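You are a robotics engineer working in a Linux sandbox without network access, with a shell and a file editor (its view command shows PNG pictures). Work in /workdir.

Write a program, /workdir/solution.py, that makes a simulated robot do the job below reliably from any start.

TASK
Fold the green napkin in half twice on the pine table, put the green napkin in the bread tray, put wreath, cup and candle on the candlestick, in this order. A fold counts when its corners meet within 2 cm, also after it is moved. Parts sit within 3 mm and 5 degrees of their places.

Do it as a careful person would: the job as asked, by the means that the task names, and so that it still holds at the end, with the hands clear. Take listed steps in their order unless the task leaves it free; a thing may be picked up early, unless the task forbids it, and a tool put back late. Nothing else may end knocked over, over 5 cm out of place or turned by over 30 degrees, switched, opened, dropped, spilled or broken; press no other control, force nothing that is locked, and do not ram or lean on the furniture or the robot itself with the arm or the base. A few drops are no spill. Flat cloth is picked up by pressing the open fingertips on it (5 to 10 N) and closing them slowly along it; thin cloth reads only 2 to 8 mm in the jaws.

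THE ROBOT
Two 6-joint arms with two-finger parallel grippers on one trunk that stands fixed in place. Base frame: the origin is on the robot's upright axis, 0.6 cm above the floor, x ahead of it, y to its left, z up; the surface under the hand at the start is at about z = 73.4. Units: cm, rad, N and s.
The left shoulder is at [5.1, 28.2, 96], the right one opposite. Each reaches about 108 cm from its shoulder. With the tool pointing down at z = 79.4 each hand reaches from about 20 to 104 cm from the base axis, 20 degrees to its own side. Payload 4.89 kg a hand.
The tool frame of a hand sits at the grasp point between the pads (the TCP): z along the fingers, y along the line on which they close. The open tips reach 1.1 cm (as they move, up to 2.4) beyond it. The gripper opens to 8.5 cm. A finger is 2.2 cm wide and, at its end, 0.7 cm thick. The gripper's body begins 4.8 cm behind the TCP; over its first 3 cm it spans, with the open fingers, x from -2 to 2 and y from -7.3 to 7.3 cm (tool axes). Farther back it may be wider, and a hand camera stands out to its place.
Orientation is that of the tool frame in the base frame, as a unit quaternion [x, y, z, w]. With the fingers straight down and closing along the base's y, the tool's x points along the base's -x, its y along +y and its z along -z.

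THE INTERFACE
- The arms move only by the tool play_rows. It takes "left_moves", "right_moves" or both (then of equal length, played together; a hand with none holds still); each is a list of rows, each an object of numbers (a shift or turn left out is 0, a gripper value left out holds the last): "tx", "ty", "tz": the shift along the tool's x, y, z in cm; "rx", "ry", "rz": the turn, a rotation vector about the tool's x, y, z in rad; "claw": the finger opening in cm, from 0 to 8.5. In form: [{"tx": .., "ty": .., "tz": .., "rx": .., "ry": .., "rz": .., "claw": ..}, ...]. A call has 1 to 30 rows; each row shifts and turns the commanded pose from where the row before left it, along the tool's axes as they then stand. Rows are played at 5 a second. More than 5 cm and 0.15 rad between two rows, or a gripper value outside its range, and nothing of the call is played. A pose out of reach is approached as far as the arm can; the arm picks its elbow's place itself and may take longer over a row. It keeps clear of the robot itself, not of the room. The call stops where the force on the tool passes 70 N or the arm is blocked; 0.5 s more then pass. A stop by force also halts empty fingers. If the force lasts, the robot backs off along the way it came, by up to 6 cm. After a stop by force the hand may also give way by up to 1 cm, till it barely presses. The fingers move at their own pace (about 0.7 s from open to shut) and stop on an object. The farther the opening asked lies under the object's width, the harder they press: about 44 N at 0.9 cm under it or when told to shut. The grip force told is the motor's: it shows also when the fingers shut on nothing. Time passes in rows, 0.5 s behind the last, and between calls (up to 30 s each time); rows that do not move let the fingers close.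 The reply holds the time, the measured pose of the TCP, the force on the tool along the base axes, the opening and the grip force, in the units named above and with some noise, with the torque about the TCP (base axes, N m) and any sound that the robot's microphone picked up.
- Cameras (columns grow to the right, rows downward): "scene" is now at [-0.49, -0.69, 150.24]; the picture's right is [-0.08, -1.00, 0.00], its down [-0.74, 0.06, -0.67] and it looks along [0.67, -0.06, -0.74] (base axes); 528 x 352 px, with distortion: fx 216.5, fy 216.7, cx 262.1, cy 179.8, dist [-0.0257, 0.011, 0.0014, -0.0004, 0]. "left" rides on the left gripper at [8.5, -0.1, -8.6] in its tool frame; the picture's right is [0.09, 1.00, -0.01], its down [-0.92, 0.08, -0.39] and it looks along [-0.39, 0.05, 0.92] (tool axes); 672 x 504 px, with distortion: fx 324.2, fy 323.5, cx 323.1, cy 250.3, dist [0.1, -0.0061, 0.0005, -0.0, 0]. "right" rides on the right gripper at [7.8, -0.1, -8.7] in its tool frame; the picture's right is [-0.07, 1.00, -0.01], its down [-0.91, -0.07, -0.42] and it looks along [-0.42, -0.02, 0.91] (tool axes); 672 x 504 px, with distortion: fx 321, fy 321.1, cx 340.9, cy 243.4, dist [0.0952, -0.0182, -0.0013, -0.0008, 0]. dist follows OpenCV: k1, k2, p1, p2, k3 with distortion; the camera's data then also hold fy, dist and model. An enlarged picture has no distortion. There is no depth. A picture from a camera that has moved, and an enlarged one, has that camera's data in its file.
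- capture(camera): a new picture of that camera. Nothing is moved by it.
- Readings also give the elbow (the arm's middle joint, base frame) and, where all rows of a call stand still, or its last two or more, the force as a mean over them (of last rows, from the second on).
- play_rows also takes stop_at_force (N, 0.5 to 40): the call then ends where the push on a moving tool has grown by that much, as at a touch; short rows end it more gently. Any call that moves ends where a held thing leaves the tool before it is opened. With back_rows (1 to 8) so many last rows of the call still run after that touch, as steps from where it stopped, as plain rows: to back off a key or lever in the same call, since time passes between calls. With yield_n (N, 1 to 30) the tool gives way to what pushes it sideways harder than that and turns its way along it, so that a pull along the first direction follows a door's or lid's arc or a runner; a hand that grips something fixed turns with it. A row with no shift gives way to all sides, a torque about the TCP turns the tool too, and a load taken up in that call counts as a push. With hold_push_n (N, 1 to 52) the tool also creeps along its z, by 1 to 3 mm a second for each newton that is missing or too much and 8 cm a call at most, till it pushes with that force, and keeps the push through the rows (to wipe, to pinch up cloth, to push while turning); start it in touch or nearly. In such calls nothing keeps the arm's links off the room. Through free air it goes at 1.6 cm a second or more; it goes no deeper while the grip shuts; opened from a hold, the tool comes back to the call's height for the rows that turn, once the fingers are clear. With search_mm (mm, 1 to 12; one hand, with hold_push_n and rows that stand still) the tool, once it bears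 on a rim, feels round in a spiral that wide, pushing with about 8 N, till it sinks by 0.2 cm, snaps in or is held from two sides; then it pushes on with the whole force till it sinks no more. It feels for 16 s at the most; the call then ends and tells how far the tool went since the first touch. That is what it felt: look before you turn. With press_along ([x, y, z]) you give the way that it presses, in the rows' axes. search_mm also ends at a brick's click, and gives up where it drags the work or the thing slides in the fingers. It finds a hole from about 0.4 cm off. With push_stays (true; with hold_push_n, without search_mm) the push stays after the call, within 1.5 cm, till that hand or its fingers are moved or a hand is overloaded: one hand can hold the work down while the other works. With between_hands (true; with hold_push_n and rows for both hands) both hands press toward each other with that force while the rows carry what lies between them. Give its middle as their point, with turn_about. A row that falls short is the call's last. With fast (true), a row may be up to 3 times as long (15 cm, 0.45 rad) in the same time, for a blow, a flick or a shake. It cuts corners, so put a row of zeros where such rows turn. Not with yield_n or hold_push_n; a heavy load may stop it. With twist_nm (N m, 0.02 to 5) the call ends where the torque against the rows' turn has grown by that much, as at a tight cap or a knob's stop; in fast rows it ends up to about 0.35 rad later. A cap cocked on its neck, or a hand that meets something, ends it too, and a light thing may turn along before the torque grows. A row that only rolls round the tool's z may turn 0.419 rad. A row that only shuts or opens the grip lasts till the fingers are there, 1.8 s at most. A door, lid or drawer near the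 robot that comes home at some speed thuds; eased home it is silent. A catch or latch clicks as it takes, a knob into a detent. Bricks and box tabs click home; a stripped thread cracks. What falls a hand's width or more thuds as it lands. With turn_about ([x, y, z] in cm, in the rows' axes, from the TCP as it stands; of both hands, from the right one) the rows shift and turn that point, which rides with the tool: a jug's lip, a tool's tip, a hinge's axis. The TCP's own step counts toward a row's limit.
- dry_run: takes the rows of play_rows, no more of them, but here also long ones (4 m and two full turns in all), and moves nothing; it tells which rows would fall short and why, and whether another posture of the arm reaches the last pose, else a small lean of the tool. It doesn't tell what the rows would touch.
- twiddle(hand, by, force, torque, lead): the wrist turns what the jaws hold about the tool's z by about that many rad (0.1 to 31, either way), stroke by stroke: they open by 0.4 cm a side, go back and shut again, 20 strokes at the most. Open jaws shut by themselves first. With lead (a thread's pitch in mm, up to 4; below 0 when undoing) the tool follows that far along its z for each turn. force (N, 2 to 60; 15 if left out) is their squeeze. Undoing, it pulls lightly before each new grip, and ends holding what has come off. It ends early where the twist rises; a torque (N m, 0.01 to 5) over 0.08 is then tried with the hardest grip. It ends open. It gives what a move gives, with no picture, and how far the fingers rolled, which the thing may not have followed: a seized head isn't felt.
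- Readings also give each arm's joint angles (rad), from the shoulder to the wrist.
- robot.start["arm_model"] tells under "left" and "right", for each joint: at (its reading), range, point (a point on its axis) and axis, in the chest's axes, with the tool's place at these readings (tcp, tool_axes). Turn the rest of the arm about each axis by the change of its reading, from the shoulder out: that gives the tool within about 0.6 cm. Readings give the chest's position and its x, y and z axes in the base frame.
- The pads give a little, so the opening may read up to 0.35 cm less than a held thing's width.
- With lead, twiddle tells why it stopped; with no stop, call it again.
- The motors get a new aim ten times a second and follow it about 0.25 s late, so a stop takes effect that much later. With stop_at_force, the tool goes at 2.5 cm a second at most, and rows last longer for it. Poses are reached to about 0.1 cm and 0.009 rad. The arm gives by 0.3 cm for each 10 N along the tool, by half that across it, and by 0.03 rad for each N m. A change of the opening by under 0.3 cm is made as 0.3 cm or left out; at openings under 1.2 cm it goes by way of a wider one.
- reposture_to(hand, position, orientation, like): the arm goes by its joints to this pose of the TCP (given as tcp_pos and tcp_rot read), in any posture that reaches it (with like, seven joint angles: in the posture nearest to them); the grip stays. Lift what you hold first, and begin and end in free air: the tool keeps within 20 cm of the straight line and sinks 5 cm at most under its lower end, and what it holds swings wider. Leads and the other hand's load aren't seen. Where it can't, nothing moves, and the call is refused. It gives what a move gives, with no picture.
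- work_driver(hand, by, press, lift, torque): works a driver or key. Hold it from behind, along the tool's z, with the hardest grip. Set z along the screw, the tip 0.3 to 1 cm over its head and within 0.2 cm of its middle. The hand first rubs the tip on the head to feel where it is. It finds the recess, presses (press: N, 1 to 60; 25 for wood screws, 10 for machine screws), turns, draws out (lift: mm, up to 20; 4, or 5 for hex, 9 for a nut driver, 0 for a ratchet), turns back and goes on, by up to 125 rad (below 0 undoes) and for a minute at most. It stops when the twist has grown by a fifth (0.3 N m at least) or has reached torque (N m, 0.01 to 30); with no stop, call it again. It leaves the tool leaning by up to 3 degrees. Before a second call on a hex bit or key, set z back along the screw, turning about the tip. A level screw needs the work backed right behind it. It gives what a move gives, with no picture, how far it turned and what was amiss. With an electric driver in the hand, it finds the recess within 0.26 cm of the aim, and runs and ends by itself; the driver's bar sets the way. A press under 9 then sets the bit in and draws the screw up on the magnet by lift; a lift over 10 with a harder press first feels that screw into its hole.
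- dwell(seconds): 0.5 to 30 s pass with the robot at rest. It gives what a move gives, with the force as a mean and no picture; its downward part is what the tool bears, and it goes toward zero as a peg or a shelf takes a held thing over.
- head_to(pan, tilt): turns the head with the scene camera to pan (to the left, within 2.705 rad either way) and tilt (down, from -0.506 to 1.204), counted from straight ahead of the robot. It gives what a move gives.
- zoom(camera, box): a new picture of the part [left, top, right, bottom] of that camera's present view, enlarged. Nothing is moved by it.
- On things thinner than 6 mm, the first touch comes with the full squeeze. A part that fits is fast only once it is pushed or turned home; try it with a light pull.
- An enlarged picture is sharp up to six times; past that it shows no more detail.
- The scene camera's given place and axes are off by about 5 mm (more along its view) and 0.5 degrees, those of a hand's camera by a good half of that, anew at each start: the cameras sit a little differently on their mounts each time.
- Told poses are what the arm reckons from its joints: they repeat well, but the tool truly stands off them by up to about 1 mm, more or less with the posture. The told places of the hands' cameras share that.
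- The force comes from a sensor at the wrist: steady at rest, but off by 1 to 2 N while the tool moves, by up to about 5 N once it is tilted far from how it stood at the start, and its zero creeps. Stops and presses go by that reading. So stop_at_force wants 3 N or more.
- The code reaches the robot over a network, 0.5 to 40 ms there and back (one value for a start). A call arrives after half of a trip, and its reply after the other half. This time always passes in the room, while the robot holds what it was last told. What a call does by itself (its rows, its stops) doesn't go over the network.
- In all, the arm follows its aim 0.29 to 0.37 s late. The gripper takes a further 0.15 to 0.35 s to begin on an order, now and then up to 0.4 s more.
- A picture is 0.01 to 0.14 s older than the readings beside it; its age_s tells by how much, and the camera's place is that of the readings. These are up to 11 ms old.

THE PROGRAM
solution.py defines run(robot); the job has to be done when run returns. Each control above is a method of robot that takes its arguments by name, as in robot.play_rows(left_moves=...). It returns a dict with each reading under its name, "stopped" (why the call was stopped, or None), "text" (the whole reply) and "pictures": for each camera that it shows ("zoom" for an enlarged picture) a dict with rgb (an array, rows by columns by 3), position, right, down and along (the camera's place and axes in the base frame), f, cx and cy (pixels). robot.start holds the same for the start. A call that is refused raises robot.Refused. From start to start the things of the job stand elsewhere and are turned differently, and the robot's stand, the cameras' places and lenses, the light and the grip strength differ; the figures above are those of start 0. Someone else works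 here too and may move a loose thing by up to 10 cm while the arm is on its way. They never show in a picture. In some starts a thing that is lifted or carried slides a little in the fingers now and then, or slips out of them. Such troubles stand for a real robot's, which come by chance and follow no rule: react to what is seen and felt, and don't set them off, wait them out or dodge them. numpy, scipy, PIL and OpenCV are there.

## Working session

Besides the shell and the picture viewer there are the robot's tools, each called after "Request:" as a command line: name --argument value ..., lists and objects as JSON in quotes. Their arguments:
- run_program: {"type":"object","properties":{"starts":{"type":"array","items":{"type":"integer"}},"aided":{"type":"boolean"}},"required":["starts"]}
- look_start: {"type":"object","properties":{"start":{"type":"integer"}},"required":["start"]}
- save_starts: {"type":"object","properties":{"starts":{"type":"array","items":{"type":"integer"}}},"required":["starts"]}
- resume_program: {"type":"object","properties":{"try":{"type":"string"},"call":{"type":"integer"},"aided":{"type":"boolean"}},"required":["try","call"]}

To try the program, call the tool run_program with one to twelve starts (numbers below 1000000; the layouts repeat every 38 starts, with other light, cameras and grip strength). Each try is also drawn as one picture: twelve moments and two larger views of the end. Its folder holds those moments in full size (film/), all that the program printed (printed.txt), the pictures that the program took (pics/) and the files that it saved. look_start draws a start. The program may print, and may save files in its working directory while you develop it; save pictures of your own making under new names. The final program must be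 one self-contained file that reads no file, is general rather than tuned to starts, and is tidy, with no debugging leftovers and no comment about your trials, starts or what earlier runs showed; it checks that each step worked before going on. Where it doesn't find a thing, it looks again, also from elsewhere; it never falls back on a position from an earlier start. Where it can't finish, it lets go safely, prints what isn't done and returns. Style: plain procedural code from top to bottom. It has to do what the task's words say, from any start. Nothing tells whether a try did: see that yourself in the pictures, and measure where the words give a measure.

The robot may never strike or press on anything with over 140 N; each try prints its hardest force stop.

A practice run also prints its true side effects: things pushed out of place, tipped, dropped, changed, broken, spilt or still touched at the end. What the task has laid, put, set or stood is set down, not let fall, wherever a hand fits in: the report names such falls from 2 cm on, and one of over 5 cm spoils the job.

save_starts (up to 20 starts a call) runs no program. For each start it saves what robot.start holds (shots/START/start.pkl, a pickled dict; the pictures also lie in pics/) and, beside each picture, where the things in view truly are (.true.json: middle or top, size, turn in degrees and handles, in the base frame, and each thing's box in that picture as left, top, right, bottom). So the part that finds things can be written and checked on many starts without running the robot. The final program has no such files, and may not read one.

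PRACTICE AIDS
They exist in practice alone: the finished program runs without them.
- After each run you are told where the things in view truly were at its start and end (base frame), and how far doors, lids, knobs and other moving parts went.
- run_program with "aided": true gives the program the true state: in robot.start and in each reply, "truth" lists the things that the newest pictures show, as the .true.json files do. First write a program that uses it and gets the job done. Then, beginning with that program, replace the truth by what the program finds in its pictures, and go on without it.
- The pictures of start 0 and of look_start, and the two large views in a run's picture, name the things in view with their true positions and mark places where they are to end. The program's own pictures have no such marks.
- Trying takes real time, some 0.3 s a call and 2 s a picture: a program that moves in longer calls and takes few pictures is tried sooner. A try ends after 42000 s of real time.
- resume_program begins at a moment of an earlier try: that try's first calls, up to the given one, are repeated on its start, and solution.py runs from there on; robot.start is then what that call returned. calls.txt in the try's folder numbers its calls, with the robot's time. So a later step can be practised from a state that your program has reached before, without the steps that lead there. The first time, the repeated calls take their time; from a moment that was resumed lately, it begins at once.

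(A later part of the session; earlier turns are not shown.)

View /workdir/dev/v.png

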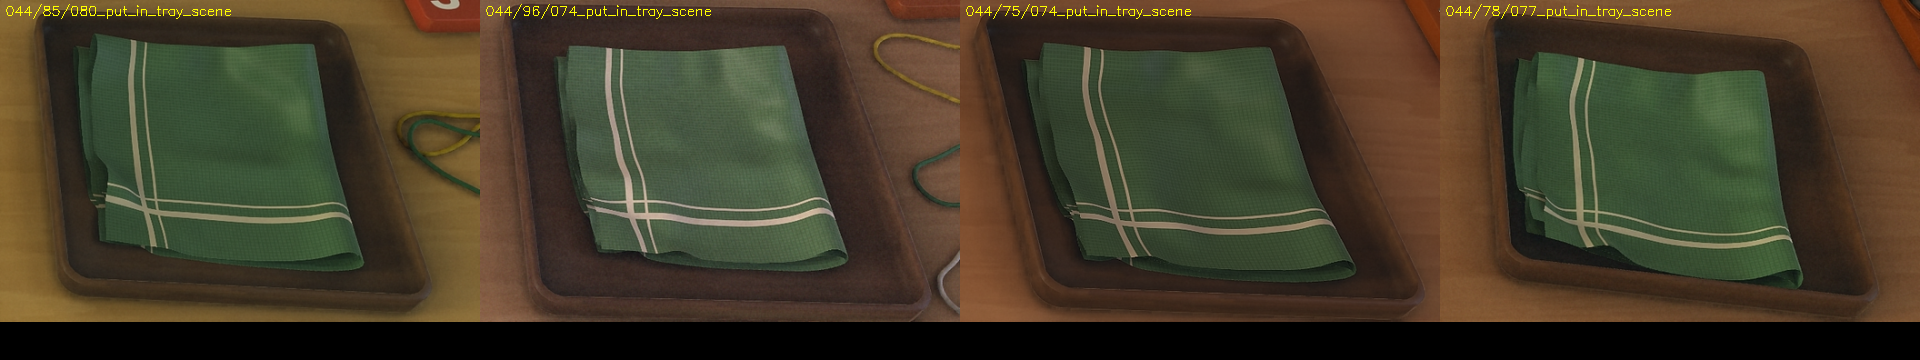

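```bash
cd /workdir/dev && cat mk.sh && wc -l src/*.py && cat src/00_head.py src/10_motion.py src/20_pictures.py
```

```text
cd /workdir/dev/src; cat [0-9]*.py dbg.py $1 > /workdir/solution.py; python3 -m pyflakes /workdir/solution.py 2>/dev/null || python3 -m py_compile /workdir/solution.py
   41 src/00_head.py
  162 src/10_motion.py
   97 src/20_pictures.py
  146 src/25_things.py
  159 src/30_survey.py
  407 src/40_cloth.py
  344 src/60_parts.py
   31 src/90_run.py
   51 src/dbg.py
 1438 total
"""Folds the napkin twice, lays it in the tray, and puts wreath, cup and candle on the candlestick.

Lengths are in cm and angles in rad. Places are given in the table frame: its origin lies on the
near edge of the table top, x points across the table away from the robot, y to the left, z up.
"""
from types import SimpleNamespace

import cv2
import numpy as np
from scipy import ndimage
from scipy.optimize import least_squares
from scipy.signal import fftconvolve
from scipy.spatial.transform import Rotation

HANDS = ("left", "right")
CAMERAS = ("scene", *HANDS)
SIDE = {"left": 1, "right": -1}
UP = np.array([0.0, 0.0, 1.0])
DOWN = np.diag([-1.0, 1.0, -1.0])   # tool axes with the fingers straight down
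CLEAR = 16.0                        # height at which a hand passes over everything on the table
PITCH = 0.25                        # spacing of the points on a map of the table
SLANT = 0.67                        # lean that puts a hand's camera straight above its fingertips

# Nominal shapes. A round thing is known by a circle (radius, height) and by its colour in a band of radii;
# all its circular edges lie in the range of rims. A seat's height is a share of the candlestick's.
STICK = SimpleNamespace(name="candlestick", radius=4.8, height=0.3, colour="brass", band=(0.0, 4.6), rims=(4.4, 5.2))
WREATH = SimpleNamespace(name="wreath", radius=2.2, height=1.5, colour="leaf", band=(2.2, 4.0), rims=(1.85, 2.8),
                         width=5.2, grip=1.15, seat=0.10)
CUP = SimpleNamespace(name="cup", radius=2.65, height=1.5, colour="grey", band=(1.2, 2.7), rims=(2.2, 2.95),
                      width=5.4, grip=0.95, seat=0.74)
SOCKET_RIMS = (0.95, 1.45)
CANDLE_WIDTH = 2.1
NAPKIN_WIDTH = 40.0
NAPKIN_COLOUR = np.array([0.735, 1.0, 0.64])

# Where to look from: a hand at this offset from the middle of the work area, or the scene camera (None).
CLOTH_VIEWS = [None, (0, 10), (0, -10)]
TRAY_VIEWS = [None, (0, -30), (-10, -20), (5, -15)]
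PART_VIEWS = [(0, 29), None, (-12, 20), (12, 20), (0, 0), (0, -25)]


# ---------------------------------------------------------------- geometry

def turn_x(angle):
    return Rotation.from_rotvec([angle, 0, 0]).as_matrix()


def turn_y(angle):
    return Rotation.from_rotvec([0, angle, 0]).as_matrix()


def turn_z(angle):
    return Rotation.from_rotvec([0, 0, angle]).as_matrix()


def along(angle):
    """The level unit vector with this heading."""
    return np.stack([np.cos(angle), np.sin(angle), 0 * angle], axis=-1)


def heading_of(vector):
    return float(np.arctan2(vector[1], vector[0]))


def wrap(angle, period=2 * np.pi):
    return (angle + period / 2) % period - period / 2


def at_height(point, z):
    return np.array([point[0], point[1], z], float)


def lean_and_yaw(axes):
    """Tool axes as a lean from straight down (two numbers) and a yaw."""
    pivot = np.cross(UP, -axes[:, 2])
    sine = np.linalg.norm(pivot)
    lean = pivot / max(sine, 1e-9) * np.arctan2(sine, -axes[2, 2])
    level = Rotation.from_rotvec(-lean).as_matrix() @ axes @ DOWN
    return np.array([lean[0], lean[1], heading_of(level[:, 0])])


def between(start, end, share):
    """A pose on the way between two others. The yaw never passes the wrist's stop."""
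    a, b = lean_and_yaw(start[1]), lean_and_yaw(end[1])
    lean_x, lean_y, yaw = a + share * (b - a)
    axes = Rotation.from_rotvec([lean_x, lean_y, 0]).as_matrix() @ turn_z(yaw) @ DOWN
    return start[0] + share * (end[0] - start[0]), axes


def tip_reach(opening):
    return float(np.interp(opening, [0, 2, 4, 6, 8.5], [2.46, 2.47, 2.31, 1.95, 1.15]))


def tips_at(point, axes, opening=0.0):
    """The tool pose that has the middle between the fingertips at this point."""
    return np.asarray(point, float) - axes[:, 2] * tip_reach(opening), axes


# ---------------------------------------------------------------- moving

def pose(job, hand):
    """The tool's place and axes in the table frame."""
    axes = Rotation.from_quat(job.now[hand + "_tcp_rot"]).as_matrix()
    return (job.now[hand + "_tcp_pos"] - job.origin) @ job.axes, job.axes.T @ axes


def gap(job, hand):
    return job.now[hand + "_finger_gap"]


def rows_through(start, poses, claws):
    rows = []
    for goal, claw in zip(poses, claws):
        shift = (goal[0] - start[0]) @ start[1]
        turn = Rotation.from_matrix(start[1].T @ goal[1]).as_rotvec()
        row = dict(zip(("tx", "ty", "tz", "rx", "ry", "rz"), map(float, [*shift, *turn])))
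        if claw is not None:
            row["claw"] = float(claw)
        rows.append(row)
        start = goal
    return rows


def play(job, rows, **options):
    """Plays rows for one or both hands. Returns why they ended early, or None."""
    for first in range(0, len(next(iter(rows.values()))), 30):
        moves = {hand + "_moves": some[first:first + 30] for hand, some in rows.items()}
        job.now = job.robot.play_rows(**moves, **options)
        if job.now["stopped"]:
            return job.now["stopped"]
        if "out of reach" in job.now["text"]:
            return "out of reach"
    return None


def follow(job, paths, claws=None, **options):
    """Takes each hand through its list of poses, one row for each."""
    rows = {}
    for hand, poses in paths.items():
        openings = claws if isinstance(claws, list) else [claws] * len(poses)
        rows[hand] = rows_through(pose(job, hand), poses, openings)
    return play(job, rows, **options)


def move(job, goals, step=4.5, claw=None, **options):
    """Takes each hand straight to its goal pose."""
    count = 1
    for hand, goal in goals.items():
        way = [between(pose(job, hand), goal, k / 8) for k in range(9)]
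        turn = 8 * max(Rotation.from_matrix(a[1].T @ b[1]).magnitude() for a, b in zip(way, way[1:]))
        length = np.linalg.norm(way[-1][0] - way[0][0])
        count = max(count, int(np.ceil(length / step)), int(np.ceil(turn / 0.14)))
    paths = {hand: [between(pose(job, hand), goal, (k + 1) / count) for k in range(count)]
             for hand, goal in goals.items()}
    return follow(job, paths, claw, **options)


def shift(job, hands, by, **options):
    return move(job, {hand: (pose(job, hand)[0] + by, pose(job, hand)[1]) for hand in hands}, **options)


def in_reach(job, paths):
    """Whether the hands could go through these poses from where they are."""
    moves = {}
    for hand, poses in paths.items():
        way = [pose(job, hand)]
        for goal in poses:
            way += [between(way[-1], goal, share) for share in (1 / 3, 2 / 3, 1)]
        moves[hand + "_moves"] = rows_through(way[0], way[1:], [None] * len(way))
    return "fall short" not in job.robot.dry_run(**moves)["text"]


def clear_of_stick(job, poses):
    """Whether a hand in these poses keeps off the candlestick. Balls stand for fingers, body and camera."""
    balls = np.array([[0, 0, 0, 3], [0, 4, -5, 3], [0, -4, -5, 3], [0, 0, -10, 4.5], [0, 0, -17, 5.5], [8.7, 0, -9.7, 2.6]])
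    for place, axes in poses:
        centres = place + balls[:, :3] @ axes.T - job.socket
        centres[:, 2] = np.maximum(centres[:, 2], 0)
        if np.any(np.linalg.norm(centres, axis=1) < balls[:, 3] + 2.8):
            return False
    return True


def set_claw(job, hand, opening):
    return play(job, {hand: [{"claw": opening}, {}, {}]})


def rise(job, hands, **options):
    low = [hand for hand in hands if pose(job, hand)[0][2] < CLEAR - 1]
    if low:
        move(job, {hand: (at_height(pose(job, hand)[0], CLEAR), pose(job, hand)[1]) for hand in low}, **options)


def park(job, hands=HANDS):
    """Raises the hands out of the scene camera's view of the table."""
    rise(job, hands)
    goals = {}
    for hand in hands:
        place = at_height((np.array([52.0, 27.0 * SIDE[hand], 0]) - job.origin) @ job.axes, 45)
        if np.linalg.norm(place - pose(job, hand)[0]) > 3:
            goals[hand] = place, turn_z(np.clip(lean_and_yaw(pose(job, hand)[1])[2], -2.2, 2.2)) @ DOWN
    if goals:
        move(job, goals)
# ---------------------------------------------------------------- pictures

def camera_pose(job, picture):
    """A picture's viewpoint and axes (right, down, along) in the table frame, with the mount's error taken out."""
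    axes = np.column_stack([picture["right"], picture["down"], picture["along"]])
    error, mount = job.mount_error[picture["camera"]], picture["mount"]
    place = picture["position"] + mount @ error[:3]
    axes = Rotation.from_rotvec(mount @ error[3:]).as_matrix() @ axes
    return (place - job.origin) @ job.axes, job.axes.T @ axes


def project(job, picture, points):
    """Pixel columns and rows of points in the table frame; far outside for points out of view."""
    place, axes = camera_pose(job, picture)
    seen = (points - place) @ axes
    depth = np.maximum(seen[..., 2], 1e-3)
    x, y = np.clip(seen[..., 0] / depth, -1.7, 1.7), np.clip(seen[..., 1] / depth, -1.7, 1.7)
    k1, k2, p1, p2, k3 = picture.get("dist", np.zeros(5))
    r2 = x * x + y * y
    gain = 1 + r2 * (k1 + r2 * (k2 + r2 * k3))
    x, y = x * gain + 2 * p1 * x * y + p2 * (r2 + 2 * x * x), y * gain + 2 * p2 * x * y + p1 * (r2 + 2 * y * y)
    return picture["cx"] + picture["f"] * x, picture["cy"] + picture.get("fy", picture["f"]) * y


def colours(job, picture, points):
    """The colours at a two-dimensional array of points; NaN outside the picture."""
    u, v = project(job, picture, points)
    rgb = picture["rgb"] * job.gains[picture["camera"]]
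    return cv2.remap(*map(np.float32, (rgb, u, v)), cv2.INTER_LINEAR, borderValue=(np.nan,) * 3)


def look(job, camera, points=None):
    """A new picture, enlarged on the given points if there are any."""
    whole = job.robot.capture(camera=camera)["pictures"][camera]
    extra = {"camera": camera, "mount": np.column_stack([whole["right"], whole["down"], whole["along"]])}
    whole = {**whole, **extra}
    if points is None:
        return whole
    u, v = project(job, whole, points)
    size = np.array(whole["rgb"].shape[1::-1])
    low, high = np.array([u.min(), v.min()]), np.array([u.max(), v.max()])
    margin = np.maximum(size / 6 - (high - low), 2) / 2
    box = np.clip([low - margin, high + margin], 0, size).astype(int).ravel()
    if min(box[2:] - box[:2]) < 16:
        return whole
    return {**job.robot.zoom(camera=camera, box=box.tolist())["pictures"]["zoom"], **extra}


def circle(centre, radius, count=24):
    return centre + radius * along(np.arange(count) * 2 * np.pi / count)


def grid(centre, half, pitch):
    """A level square of points round a centre. The first index runs along x."""
    steps = np.arange(-half, half + pitch / 2, pitch)
    x, y = np.meshgrid(steps, steps, indexing="ij")
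    return centre + np.stack([x, y, 0 * x], axis=-1)


def profiles(start, end, offsets, count=40):
    """Rows of points across a line. Positive offsets lie to its right."""
    return np.linspace(start, end, count)[:, None] + offsets[:, None] * along(heading_of(end - start) - np.pi / 2)


def is_green(rgb):
    return rgb[..., 1] > 1.06 * np.maximum(rgb[..., 0], rgb[..., 2]) + 3


def is_wood(rgb):
    return (rgb[..., 0] > 0.98 * rgb[..., 1]) & (rgb[..., 0] > 1.25 * rgb[..., 2] + 4)


def rectangle(centre, heading, length, width):
    """Corners in anticlockwise order. For heading 0: near left, near right, far right, far left."""
    return centre + np.array([[-1, 1, 0], [-1, -1, 0], [1, -1, 0], [1, 1, 0]]) * [length / 2, width / 2, 0] @ turn_z(heading).T


def box_round(points, margin):
    centre, size, degrees = cv2.minAreaRect(points[:, :2].astype(np.float32))
    return rectangle(at_height(centre, points[0, 2]), np.radians(degrees), *np.add(size, 2 * margin))


def side_lengths(corners):
    return np.linalg.norm(np.roll(corners, -1, axis=0) - corners, axis=1)


def sides(corners):
    return list(zip(corners, np.roll(corners, -1, axis=0)))


def right_of(points, start, end):
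    """How far points lie to the right of a line, which is outside for the sides of an outline."""
    return (points - start) @ along(heading_of(end - start) - np.pi / 2)


def outside(points, corners):
    return np.max([right_of(points, *side) for side in sides(corners)], axis=0)
```

```bash
cd /workdir/dev && cat src/25_things.py src/30_survey.py
```

```text
# ---------------------------------------------------------------- finding things

def table_map(job, picture, z):
    """A picture redrawn as seen from straight above, and sorted by colour against the table top's own."""
    points = grid(at_height(job.middle, z), 70, PITCH)
    rgb = cv2.GaussianBlur(colours(job, picture, points), (3, 3), 0)
    tints = np.log(rgb + 8) @ np.array([[1, -1, 0], [0, 1, -1], [0, 1, 0]]).T
    wood = tints[is_wood(rgb) & np.all(np.abs(points - job.middle)[..., :2] < [24, 42], axis=-1)]
    usual = np.median(wood[wood[:, 2] >= np.median(wood[:, 2])], axis=0) if len(wood) else np.nan
    redder, yellower, lighter = np.moveaxis(tints - usual, -1, 0)
    bare = (np.abs(redder) < 0.1) & (np.abs(yellower) < 0.12) & (lighter > -0.45)
    return points, rgb, {
        "cloth": ndimage.binary_closing(is_green(rgb), np.ones((15, 15))) & ~bare,   # with its pale stripes
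        "leaf": (redder < -0.26) & (yellower > -0.25),
        "grey": (redder < -0.04) & (redder + yellower < -0.15) & ~is_green(rgb),
        "brass": (redder > -0.15) & (yellower > -0.05),
        "red": (redder > 0.22) & (redder > yellower + 0.15),
        "dark": (lighter < -0.62) & ~is_green(rgb) & (points[..., 0] > 0),
        "bare": bare,
    }


def read_map(job, values, points):
    cells = np.moveaxis(points - job.middle, -1, 0)[:2] / PITCH + len(values) // 2
    return ndimage.map_coordinates(values, cells, order=1, mode="nearest")


def in_work_area(job, points):
    return np.all(np.abs(points - job.middle)[..., :2] < [40, 55], axis=-1)


def find_patch(job, picture, colour, width, length, z):
    """The rectangle round the patch of this colour that comes closest to the given size, or None."""
    points, _, masks = table_map(job, picture, z)
    rim = min(0.3 * width, 6.0)
    closed = cv2.morphologyEx(masks[colour].astype(np.uint8), cv2.MORPH_CLOSE, np.ones([1 + 2 * round(rim / 2)] * 2))
    cores, count = ndimage.label(ndimage.distance_transform_edt(ndimage.binary_fill_holes(closed)) * PITCH > rim)
    best, least = None, 0.5
    for label in range(1, count + 1):
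        corners = box_round(points[cores == label], rim)
        misfit = np.abs(np.log(np.sort(side_lengths(corners)[:2]) / [width, length])).sum()
        if misfit < least and in_work_area(job, corners.mean(axis=0)):
            best, least = corners, misfit
    return best


def find_tray(job, picture):
    """The square that has a dark band inside it and bare table round it, or None."""
    points, _, masks = table_map(job, picture, 1.5)
    shade = ndimage.gaussian_filter(np.float32(masks["dark"]) - masks["bare"], 1.5)
    best, most = None, 0.9
    for heading in np.arange(-np.pi / 4, np.pi / 4, 0.03):
        places = moved(points[::2, ::2], job.middle, heading, 0)
        turned = read_map(job, shade, places)
        sums = {cells: cv2.boxFilter(turned, -1, (cells, cells), normalize=False) for cells in range(43, 74, 2)}
        allowed = in_work_area(job, places)
        for cells in range(51, 66, 2):
            score = allowed * (2 * sums[cells] - sums[cells - 8] - sums[cells + 8]) / (16 * cells)
            if score.max() > most:
                most, width = score.max(), 2 * PITCH * cells
                best = rectangle(places.reshape(-1, 3)[score.argmax()], heading, width, width)
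    job.dbg = most  #DBG
    return best


def roundness(rgb, radii, pitch):
    """For each radius and each place on a map, how well edges follow all quarters of that circle (at most 1)."""
    slopes = np.gradient(cv2.GaussianBlur(np.log(rgb + 15), (0, 0), 0.8), axis=(0, 1))
    edges = np.nan_to_num(((slopes[0] + 1j * slopes[1]) ** 2).sum(axis=2))
    edges /= np.abs(edges) + 0.002
    offsets = np.round(grid(np.zeros(3), int(max(radii) / pitch) + 3, 1)) @ [1, 1j, 0]
    scores = []
    for radius in radii:
        arc = np.exp(-(np.abs(offsets) - radius / pitch) ** 2) * (offsets.real > 0) * (offsets.imag >= 0)
        quarters = [np.rot90(arc / arc.sum(), k) * np.exp(-2j * np.angle(offsets)) for k in range(4)]
        scores.append(np.min([fftconvolve(edges, quarter, "same").real for quarter in quarters], axis=0))
    return np.array(scores)


def find_round_thing(job, picture, thing):
    """Roughly where a round thing stands on the table beside the napkin, or None."""
    points, rgb, masks = table_map(job, picture, thing.height)
    wreathed = thing is STICK and job.wreathed
    distance = np.linalg.norm(grid(np.zeros(3), 5, PITCH), axis=-1)
    band = (distance >= thing.band[0]) & (distance <= thing.band[1])
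    score = roundness(rgb, thing.radius * np.array([0.93, 1, 1.07]), PITCH).max(axis=0)
    score *= fftconvolve(masks["leaf" if wreathed else thing.colour], band / band.sum(), "same")
    score *= in_work_area(job, points) & (outside(points, job.napkin) > 1)
    if thing is not STICK:
        score *= np.linalg.norm((points - job.socket)[..., :2], axis=-1) > 3
    return points.reshape(-1, 3)[score.argmax()] if score.max() > (0.13 if wreathed else 0.3) else None


def concentricity(job, picture, centre, rims):
    """How well the edges along spokes from a centre fall on the same radii."""
    spokes = circle(0, 1, 120)[:, None] * np.arange(*rims, 0.02)[:, None]
    rgb = ndimage.gaussian_filter1d(np.log(colours(job, picture, centre + spokes) + 15), 0.8, axis=1)
    edges = np.nan_to_num((np.gradient(rgb, axis=1) ** 2).sum(axis=2))
    return ((edges / (edges + 0.0005)).mean(axis=0) ** 3).sum()


def find_circles(job, picture, guess, rims, spread):
    """The common middle of level circles near a guess and the radius of the clearest, or None."""
    pitch = 0.025 + 0.006 * rims[1]
    points, radii = grid(guess, rims[1] + spread + 0.2, pitch), np.arange(*rims, pitch)
    score = np.maximum(roundness(colours(job, picture, points), radii, pitch) - 0.3, 0)
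    score *= np.linalg.norm(points - guess, axis=-1) < spread
    row, column = np.unravel_index((score ** 2).sum(axis=0).argmax(), score.shape[1:])
    job.dbg = score[:, row, column].max() + 0.3  #DBG
    if not score.any():
        return None
    centre = points[row, column]
    for half, step in ((0.3, 0.06), (0.06, 0.02)):
        centre = max(grid(centre, half, step).reshape(-1, 3), key=lambda place: concentricity(job, picture, place, rims))
    return centre, radii[score[:, row, column].argmax()]


def look_for_circles(job, camera, guess, rims, spread):
    return find_circles(job, look(job, camera, circle(guess, rims[1] + spread + 0.5)), guess, rims, spread)


def look_at_table(job):
    return look(job, "scene", rectangle(job.middle, 0, 74, 116))


def look_from_above(job, offset):
    """A hand camera's picture from high above a place this far from the middle of the work area."""
    hand = "left" if offset[1] >= 0 else "right"
    park(job, [other for other in HANDS if other != hand])
    rise(job, [hand])
    move(job, {hand: (at_height(job.middle[:2] + offset, 33), turn_z(-SIDE[hand] * np.pi / 2) @ DOWN)}, claw=8.5)
    return look(job, hand)


def search(job, name, offsets, finder, *description):
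    """Looks for a thing from one viewpoint after another. An offset of None stands for the scene camera."""
    for offset in offsets:
        if offset is None:
            park(job)
        found = finder(job, look_at_table(job) if offset is None else look_from_above(job, offset), *description)
        if found is not None:
            return found
        print("  not seen", name, offset)  #DBG
    raise RuntimeError(f"the {name} was not found")


# ---------------------------------------------------------------- finding the napkin

def hem_points(job, picture, start, end, spread):
    """Points near a line at which green cloth gives way to wood."""
    points = profiles(start, end, np.arange(-spread - 0.4, spread + 1.2, 0.04))[1:-1]
    found = []
    for row, rgb in zip(points, cv2.blur(np.nan_to_num(colours(job, picture, points)), (3, 1))):
        green = np.lib.stride_tricks.sliding_window_view(is_green(rgb), 36)
        for first in np.flatnonzero(green[:, :8].all(axis=1) & ~green[:, 8] & ~green[:, 14:].any(axis=1))[:1]:
            tint = rgb[first:first + 24] @ [-1, 1, 0]
            if is_wood(rgb[first + 23]):
                found.append(row[first + np.argmin(tint > (tint[0] + tint[-1]) / 2)])
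    found, eye = np.reshape(found, (-1, 3)), camera_pose(job, picture)[0]
    return found[eye[2] > 0.55 * np.linalg.norm(found - eye, axis=1)]


def moved(points, pivot, turn, by):
    return pivot + by + (points - pivot) @ turn_z(turn).T


def track_outline(job, corners, from_x=1.0):
    """Fits an expected outline of the cloth to the hems that all three cameras show. None if it doesn't lie about there."""
    centre = corners.mean(axis=0)
    pictures = [look(job, "scene", centre + 1.3 * (corners - centre)), *(look(job, hand) for hand in HANDS)]

    def outline(values):
        return moved(corners, centre, values[2] / 20, at_height(values, 0)) + np.pad(values[3:].reshape(4, 2), ((0, 0), (0, 1)))

    def misfit(values):
        errors = [np.arcsinh(right_of(points, *side) / 0.2) for points, side in zip(hems, sides(outline(values)))]
        return np.concatenate([values[:3] / 10, values[3:] / 0.25, *errors])

    values = np.zeros(11)
    for spread in (3, 1.5, 0.7):
        hems = [np.vstack([hem_points(job, picture, *side, spread) for picture in pictures]) for side in sides(outline(values))]
        hems = [points[points[:, 0] > from_x] for points in hems]
        values = least_squares(misfit, values).x
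    counts = np.reshape([len(points) for points in hems], (2, 2))
    job.dbg = counts.ravel()  #DBG
    return outline(values) if counts.sum(axis=0).min() >= 12 else None


def find_napkin(job):
    """Updates the napkin's outline, and looks for it afresh if it isn't where it was. Its corners keep their order."""
    found = track_outline(job, job.napkin)
    if found is None:
        print("  lost", job.dbg)  #DBG
        shape = job.napkin - job.napkin.mean(axis=0)
        patch = search(job, "napkin", CLOTH_VIEWS, find_patch, "cloth", *np.sort(side_lengths(shape)[:2]), 0.1)
        patch = max((np.roll(patch, k, axis=0) for k in range(4)),
                    key=lambda corners: np.sum(corners * shape) - 20 * np.abs(side_lengths(corners) - side_lengths(shape)).sum())
        turn = heading_of(patch[1] - patch[0]) - heading_of(shape[1] - shape[0])
        found = track_outline(job, moved(shape, 0, turn, patch.mean(axis=0)))
    if found is None:
        raise RuntimeError("the napkin does not lie flat on the table")
    job.napkin = found


# ---------------------------------------------------------------- survey

def balance_colours(job):
    """Takes out each camera's colour cast, judging by the greenest part of the work area, which is the napkin."""
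    for camera in CAMERAS:
        rgb = colours(job, look(job, camera), grid(job.middle, 30, 0.5)).reshape(-1, 3)
        rgb = rgb[np.isfinite(rgb).all(axis=1)] + 1
        greenness = (rgb[:, 1] + 20) / (rgb[:, 0] + 20)
        cloth = np.median(rgb[greenness >= np.percentile(greenness, 80)], axis=0)
        job.gains[camera] = np.clip(NAPKIN_COLOUR * cloth[1] / cloth, 0.78, 1.28)


def calibrate(job, pictures, corners, spread):
    """Finds the errors of the camera mounts that make all pictures agree on the flat napkin's outline."""
    leeway = np.concatenate([np.repeat([0.5, 0.009] if camera == "scene" else [0.3, 0.005], 3) for camera in CAMERAS])
    sightings = []
    for picture in pictures:
        place, axes = camera_pose(job, picture)
        for side, (start, end) in enumerate(sides(corners)):
            sightings.append((picture, side, (hem_points(job, picture, start, end, spread) - place) @ axes))

    def misfit(values):
        job.mount_error = dict(zip(CAMERAS, values[8:].reshape(-1, 6)))
        outline = sides(corners + np.pad(values[:8].reshape(4, 2), ((0, 0), (0, 1))))
        errors = [values[8:] / leeway]
        for picture, side, rays in sightings:
            place, axes = camera_pose(job, picture)
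            rays = rays @ axes.T
            off = right_of(place + rays * (corners[0, 2] - place[2]) / rays[:, 2:], *outline[side])
            errors.append(np.arcsinh(off / 0.2))
        return np.concatenate(errors)

    values = least_squares(misfit, np.zeros(8 + len(leeway)), x_scale=np.concatenate([np.ones(8), leeway])).x
    misfit(values)
    job.dbg = misfit(values)[18:] * 0.2  #DBG
    return corners + np.pad(values[:8].reshape(4, 2), ((0, 0), (0, 1)))


def find_table_edge(job, pictures, corners):
    """A point on the table's near edge and the heading across it: the line that all pictures show in one place."""
    middle = at_height(corners.mean(axis=0), 0)
    offsets = np.arange(15, 50, 0.05)
    best = (0, None, None)
    for heading in np.arange(-0.3, 0.3, 0.003):
        points = profiles(middle - 36 * along(heading - np.pi / 2), middle + 36 * along(heading - np.pi / 2), offsets, 48)
        bare = outside(points, corners)[:, 2:-2] > 0.4
        steps = []
        for picture in pictures:
            rgb = np.log(colours(job, picture, points) + 10)
            steps.append(np.where(bare, np.minimum(np.abs(rgb[:, 4:] - rgb[:, :-4]).sum(axis=2), 1), np.nan))
        score = np.nansum(steps, axis=(0, 1)) / (np.isfinite(steps).sum(axis=(0, 1)) + 20)
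        if score.max() > best[0]:
            best = (score.max(), middle - offsets[2 + np.argmax(score)] * along(heading), heading)
    return best[1:]


def find_open_napkin(job):
    return search(job, "napkin", CLOTH_VIEWS, find_patch, "cloth", NAPKIN_WIDTH, NAPKIN_WIDTH, 0.1)


def measure_napkin(job):
    """Looks at the napkin from all sides and feels its height. Returns its outline and the hands' pictures, or None."""
    centre, pictures = find_open_napkin(job).mean(axis=0), []
    for x, y, z, yaw, roll, lean in [(-6, 18, 24, 0.5, 0, 0), (2, 19, 15, -0.8, -0.5, 0), (-8, 20, 15, -2.5, 0, -0.6),
                                     (-16, 20, 22, -1.57, 0, 0), (-13, 12, 7, -1.57, 0, 0)]:
        move(job, {hand: tips_at(centre + [x, y * side, z], turn_y(lean) @ turn_x(roll * side) @ turn_z(yaw * side) @ DOWN)
                   for hand, side in SIDE.items()}, claw=8.5)
        pictures += [look(job, hand) for hand in HANDS]
    shift(job, ["left"], -4 * UP, step=1, claw=5)
    touched = shift(job, ["left"], -5.8 * UP, step=0.2, stop_at_force=4)
    height = pose(job, "left")[0][2] - tip_reach(5) - 0.1
    corners = find_open_napkin(job)
    print("  survey", touched is not None, corners.mean(axis=0) - centre, height)  #DBG
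    if not touched or np.linalg.norm(corners.mean(axis=0) - centre) > 0.6:
        return None
    job.origin = job.origin + height * UP
    overview = look(job, "scene", circle(centre, 31))
    for spread in (4.5, 3, 1, 0.6):
        corners = calibrate(job, [*pictures, overview], corners, spread)
    print("calib", len(job.dbg), job.dbg.std(), side_lengths(corners), np.array(list(job.gains.values()))[:, ::2])  #DBG
    return (corners, pictures) if np.ptp(side_lengths(corners)) < 2 else None


def survey(job):
    """Calibrates the cameras on the flat napkin and sets up the table frame."""
    job.now = job.robot.head_to(pan=0, tilt=0.85)
    balance_colours(job)
    measured = measure_napkin(job) or measure_napkin(job) or measure_napkin(job)
    if not measured:
        raise RuntimeError("the napkin could not be measured")
    corners, pictures = measured
    point, heading = find_table_edge(job, pictures, corners)
    origin = (point @ along(heading) - 0.2) * along(heading)
    job.origin, job.axes = job.origin + origin, turn_z(heading)
    corners = (corners - origin) @ job.axes
    job.napkin = np.roll(corners, -np.argmax(corners @ [-1, 1, 0]), axis=0)
    job.middle = np.array([28, job.napkin[:, 1].mean(), 0])
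    place, axes = pose(job, "left")
    job.left_camera = (camera_pose(job, look(job, "left"))[0] - place) @ axes
```

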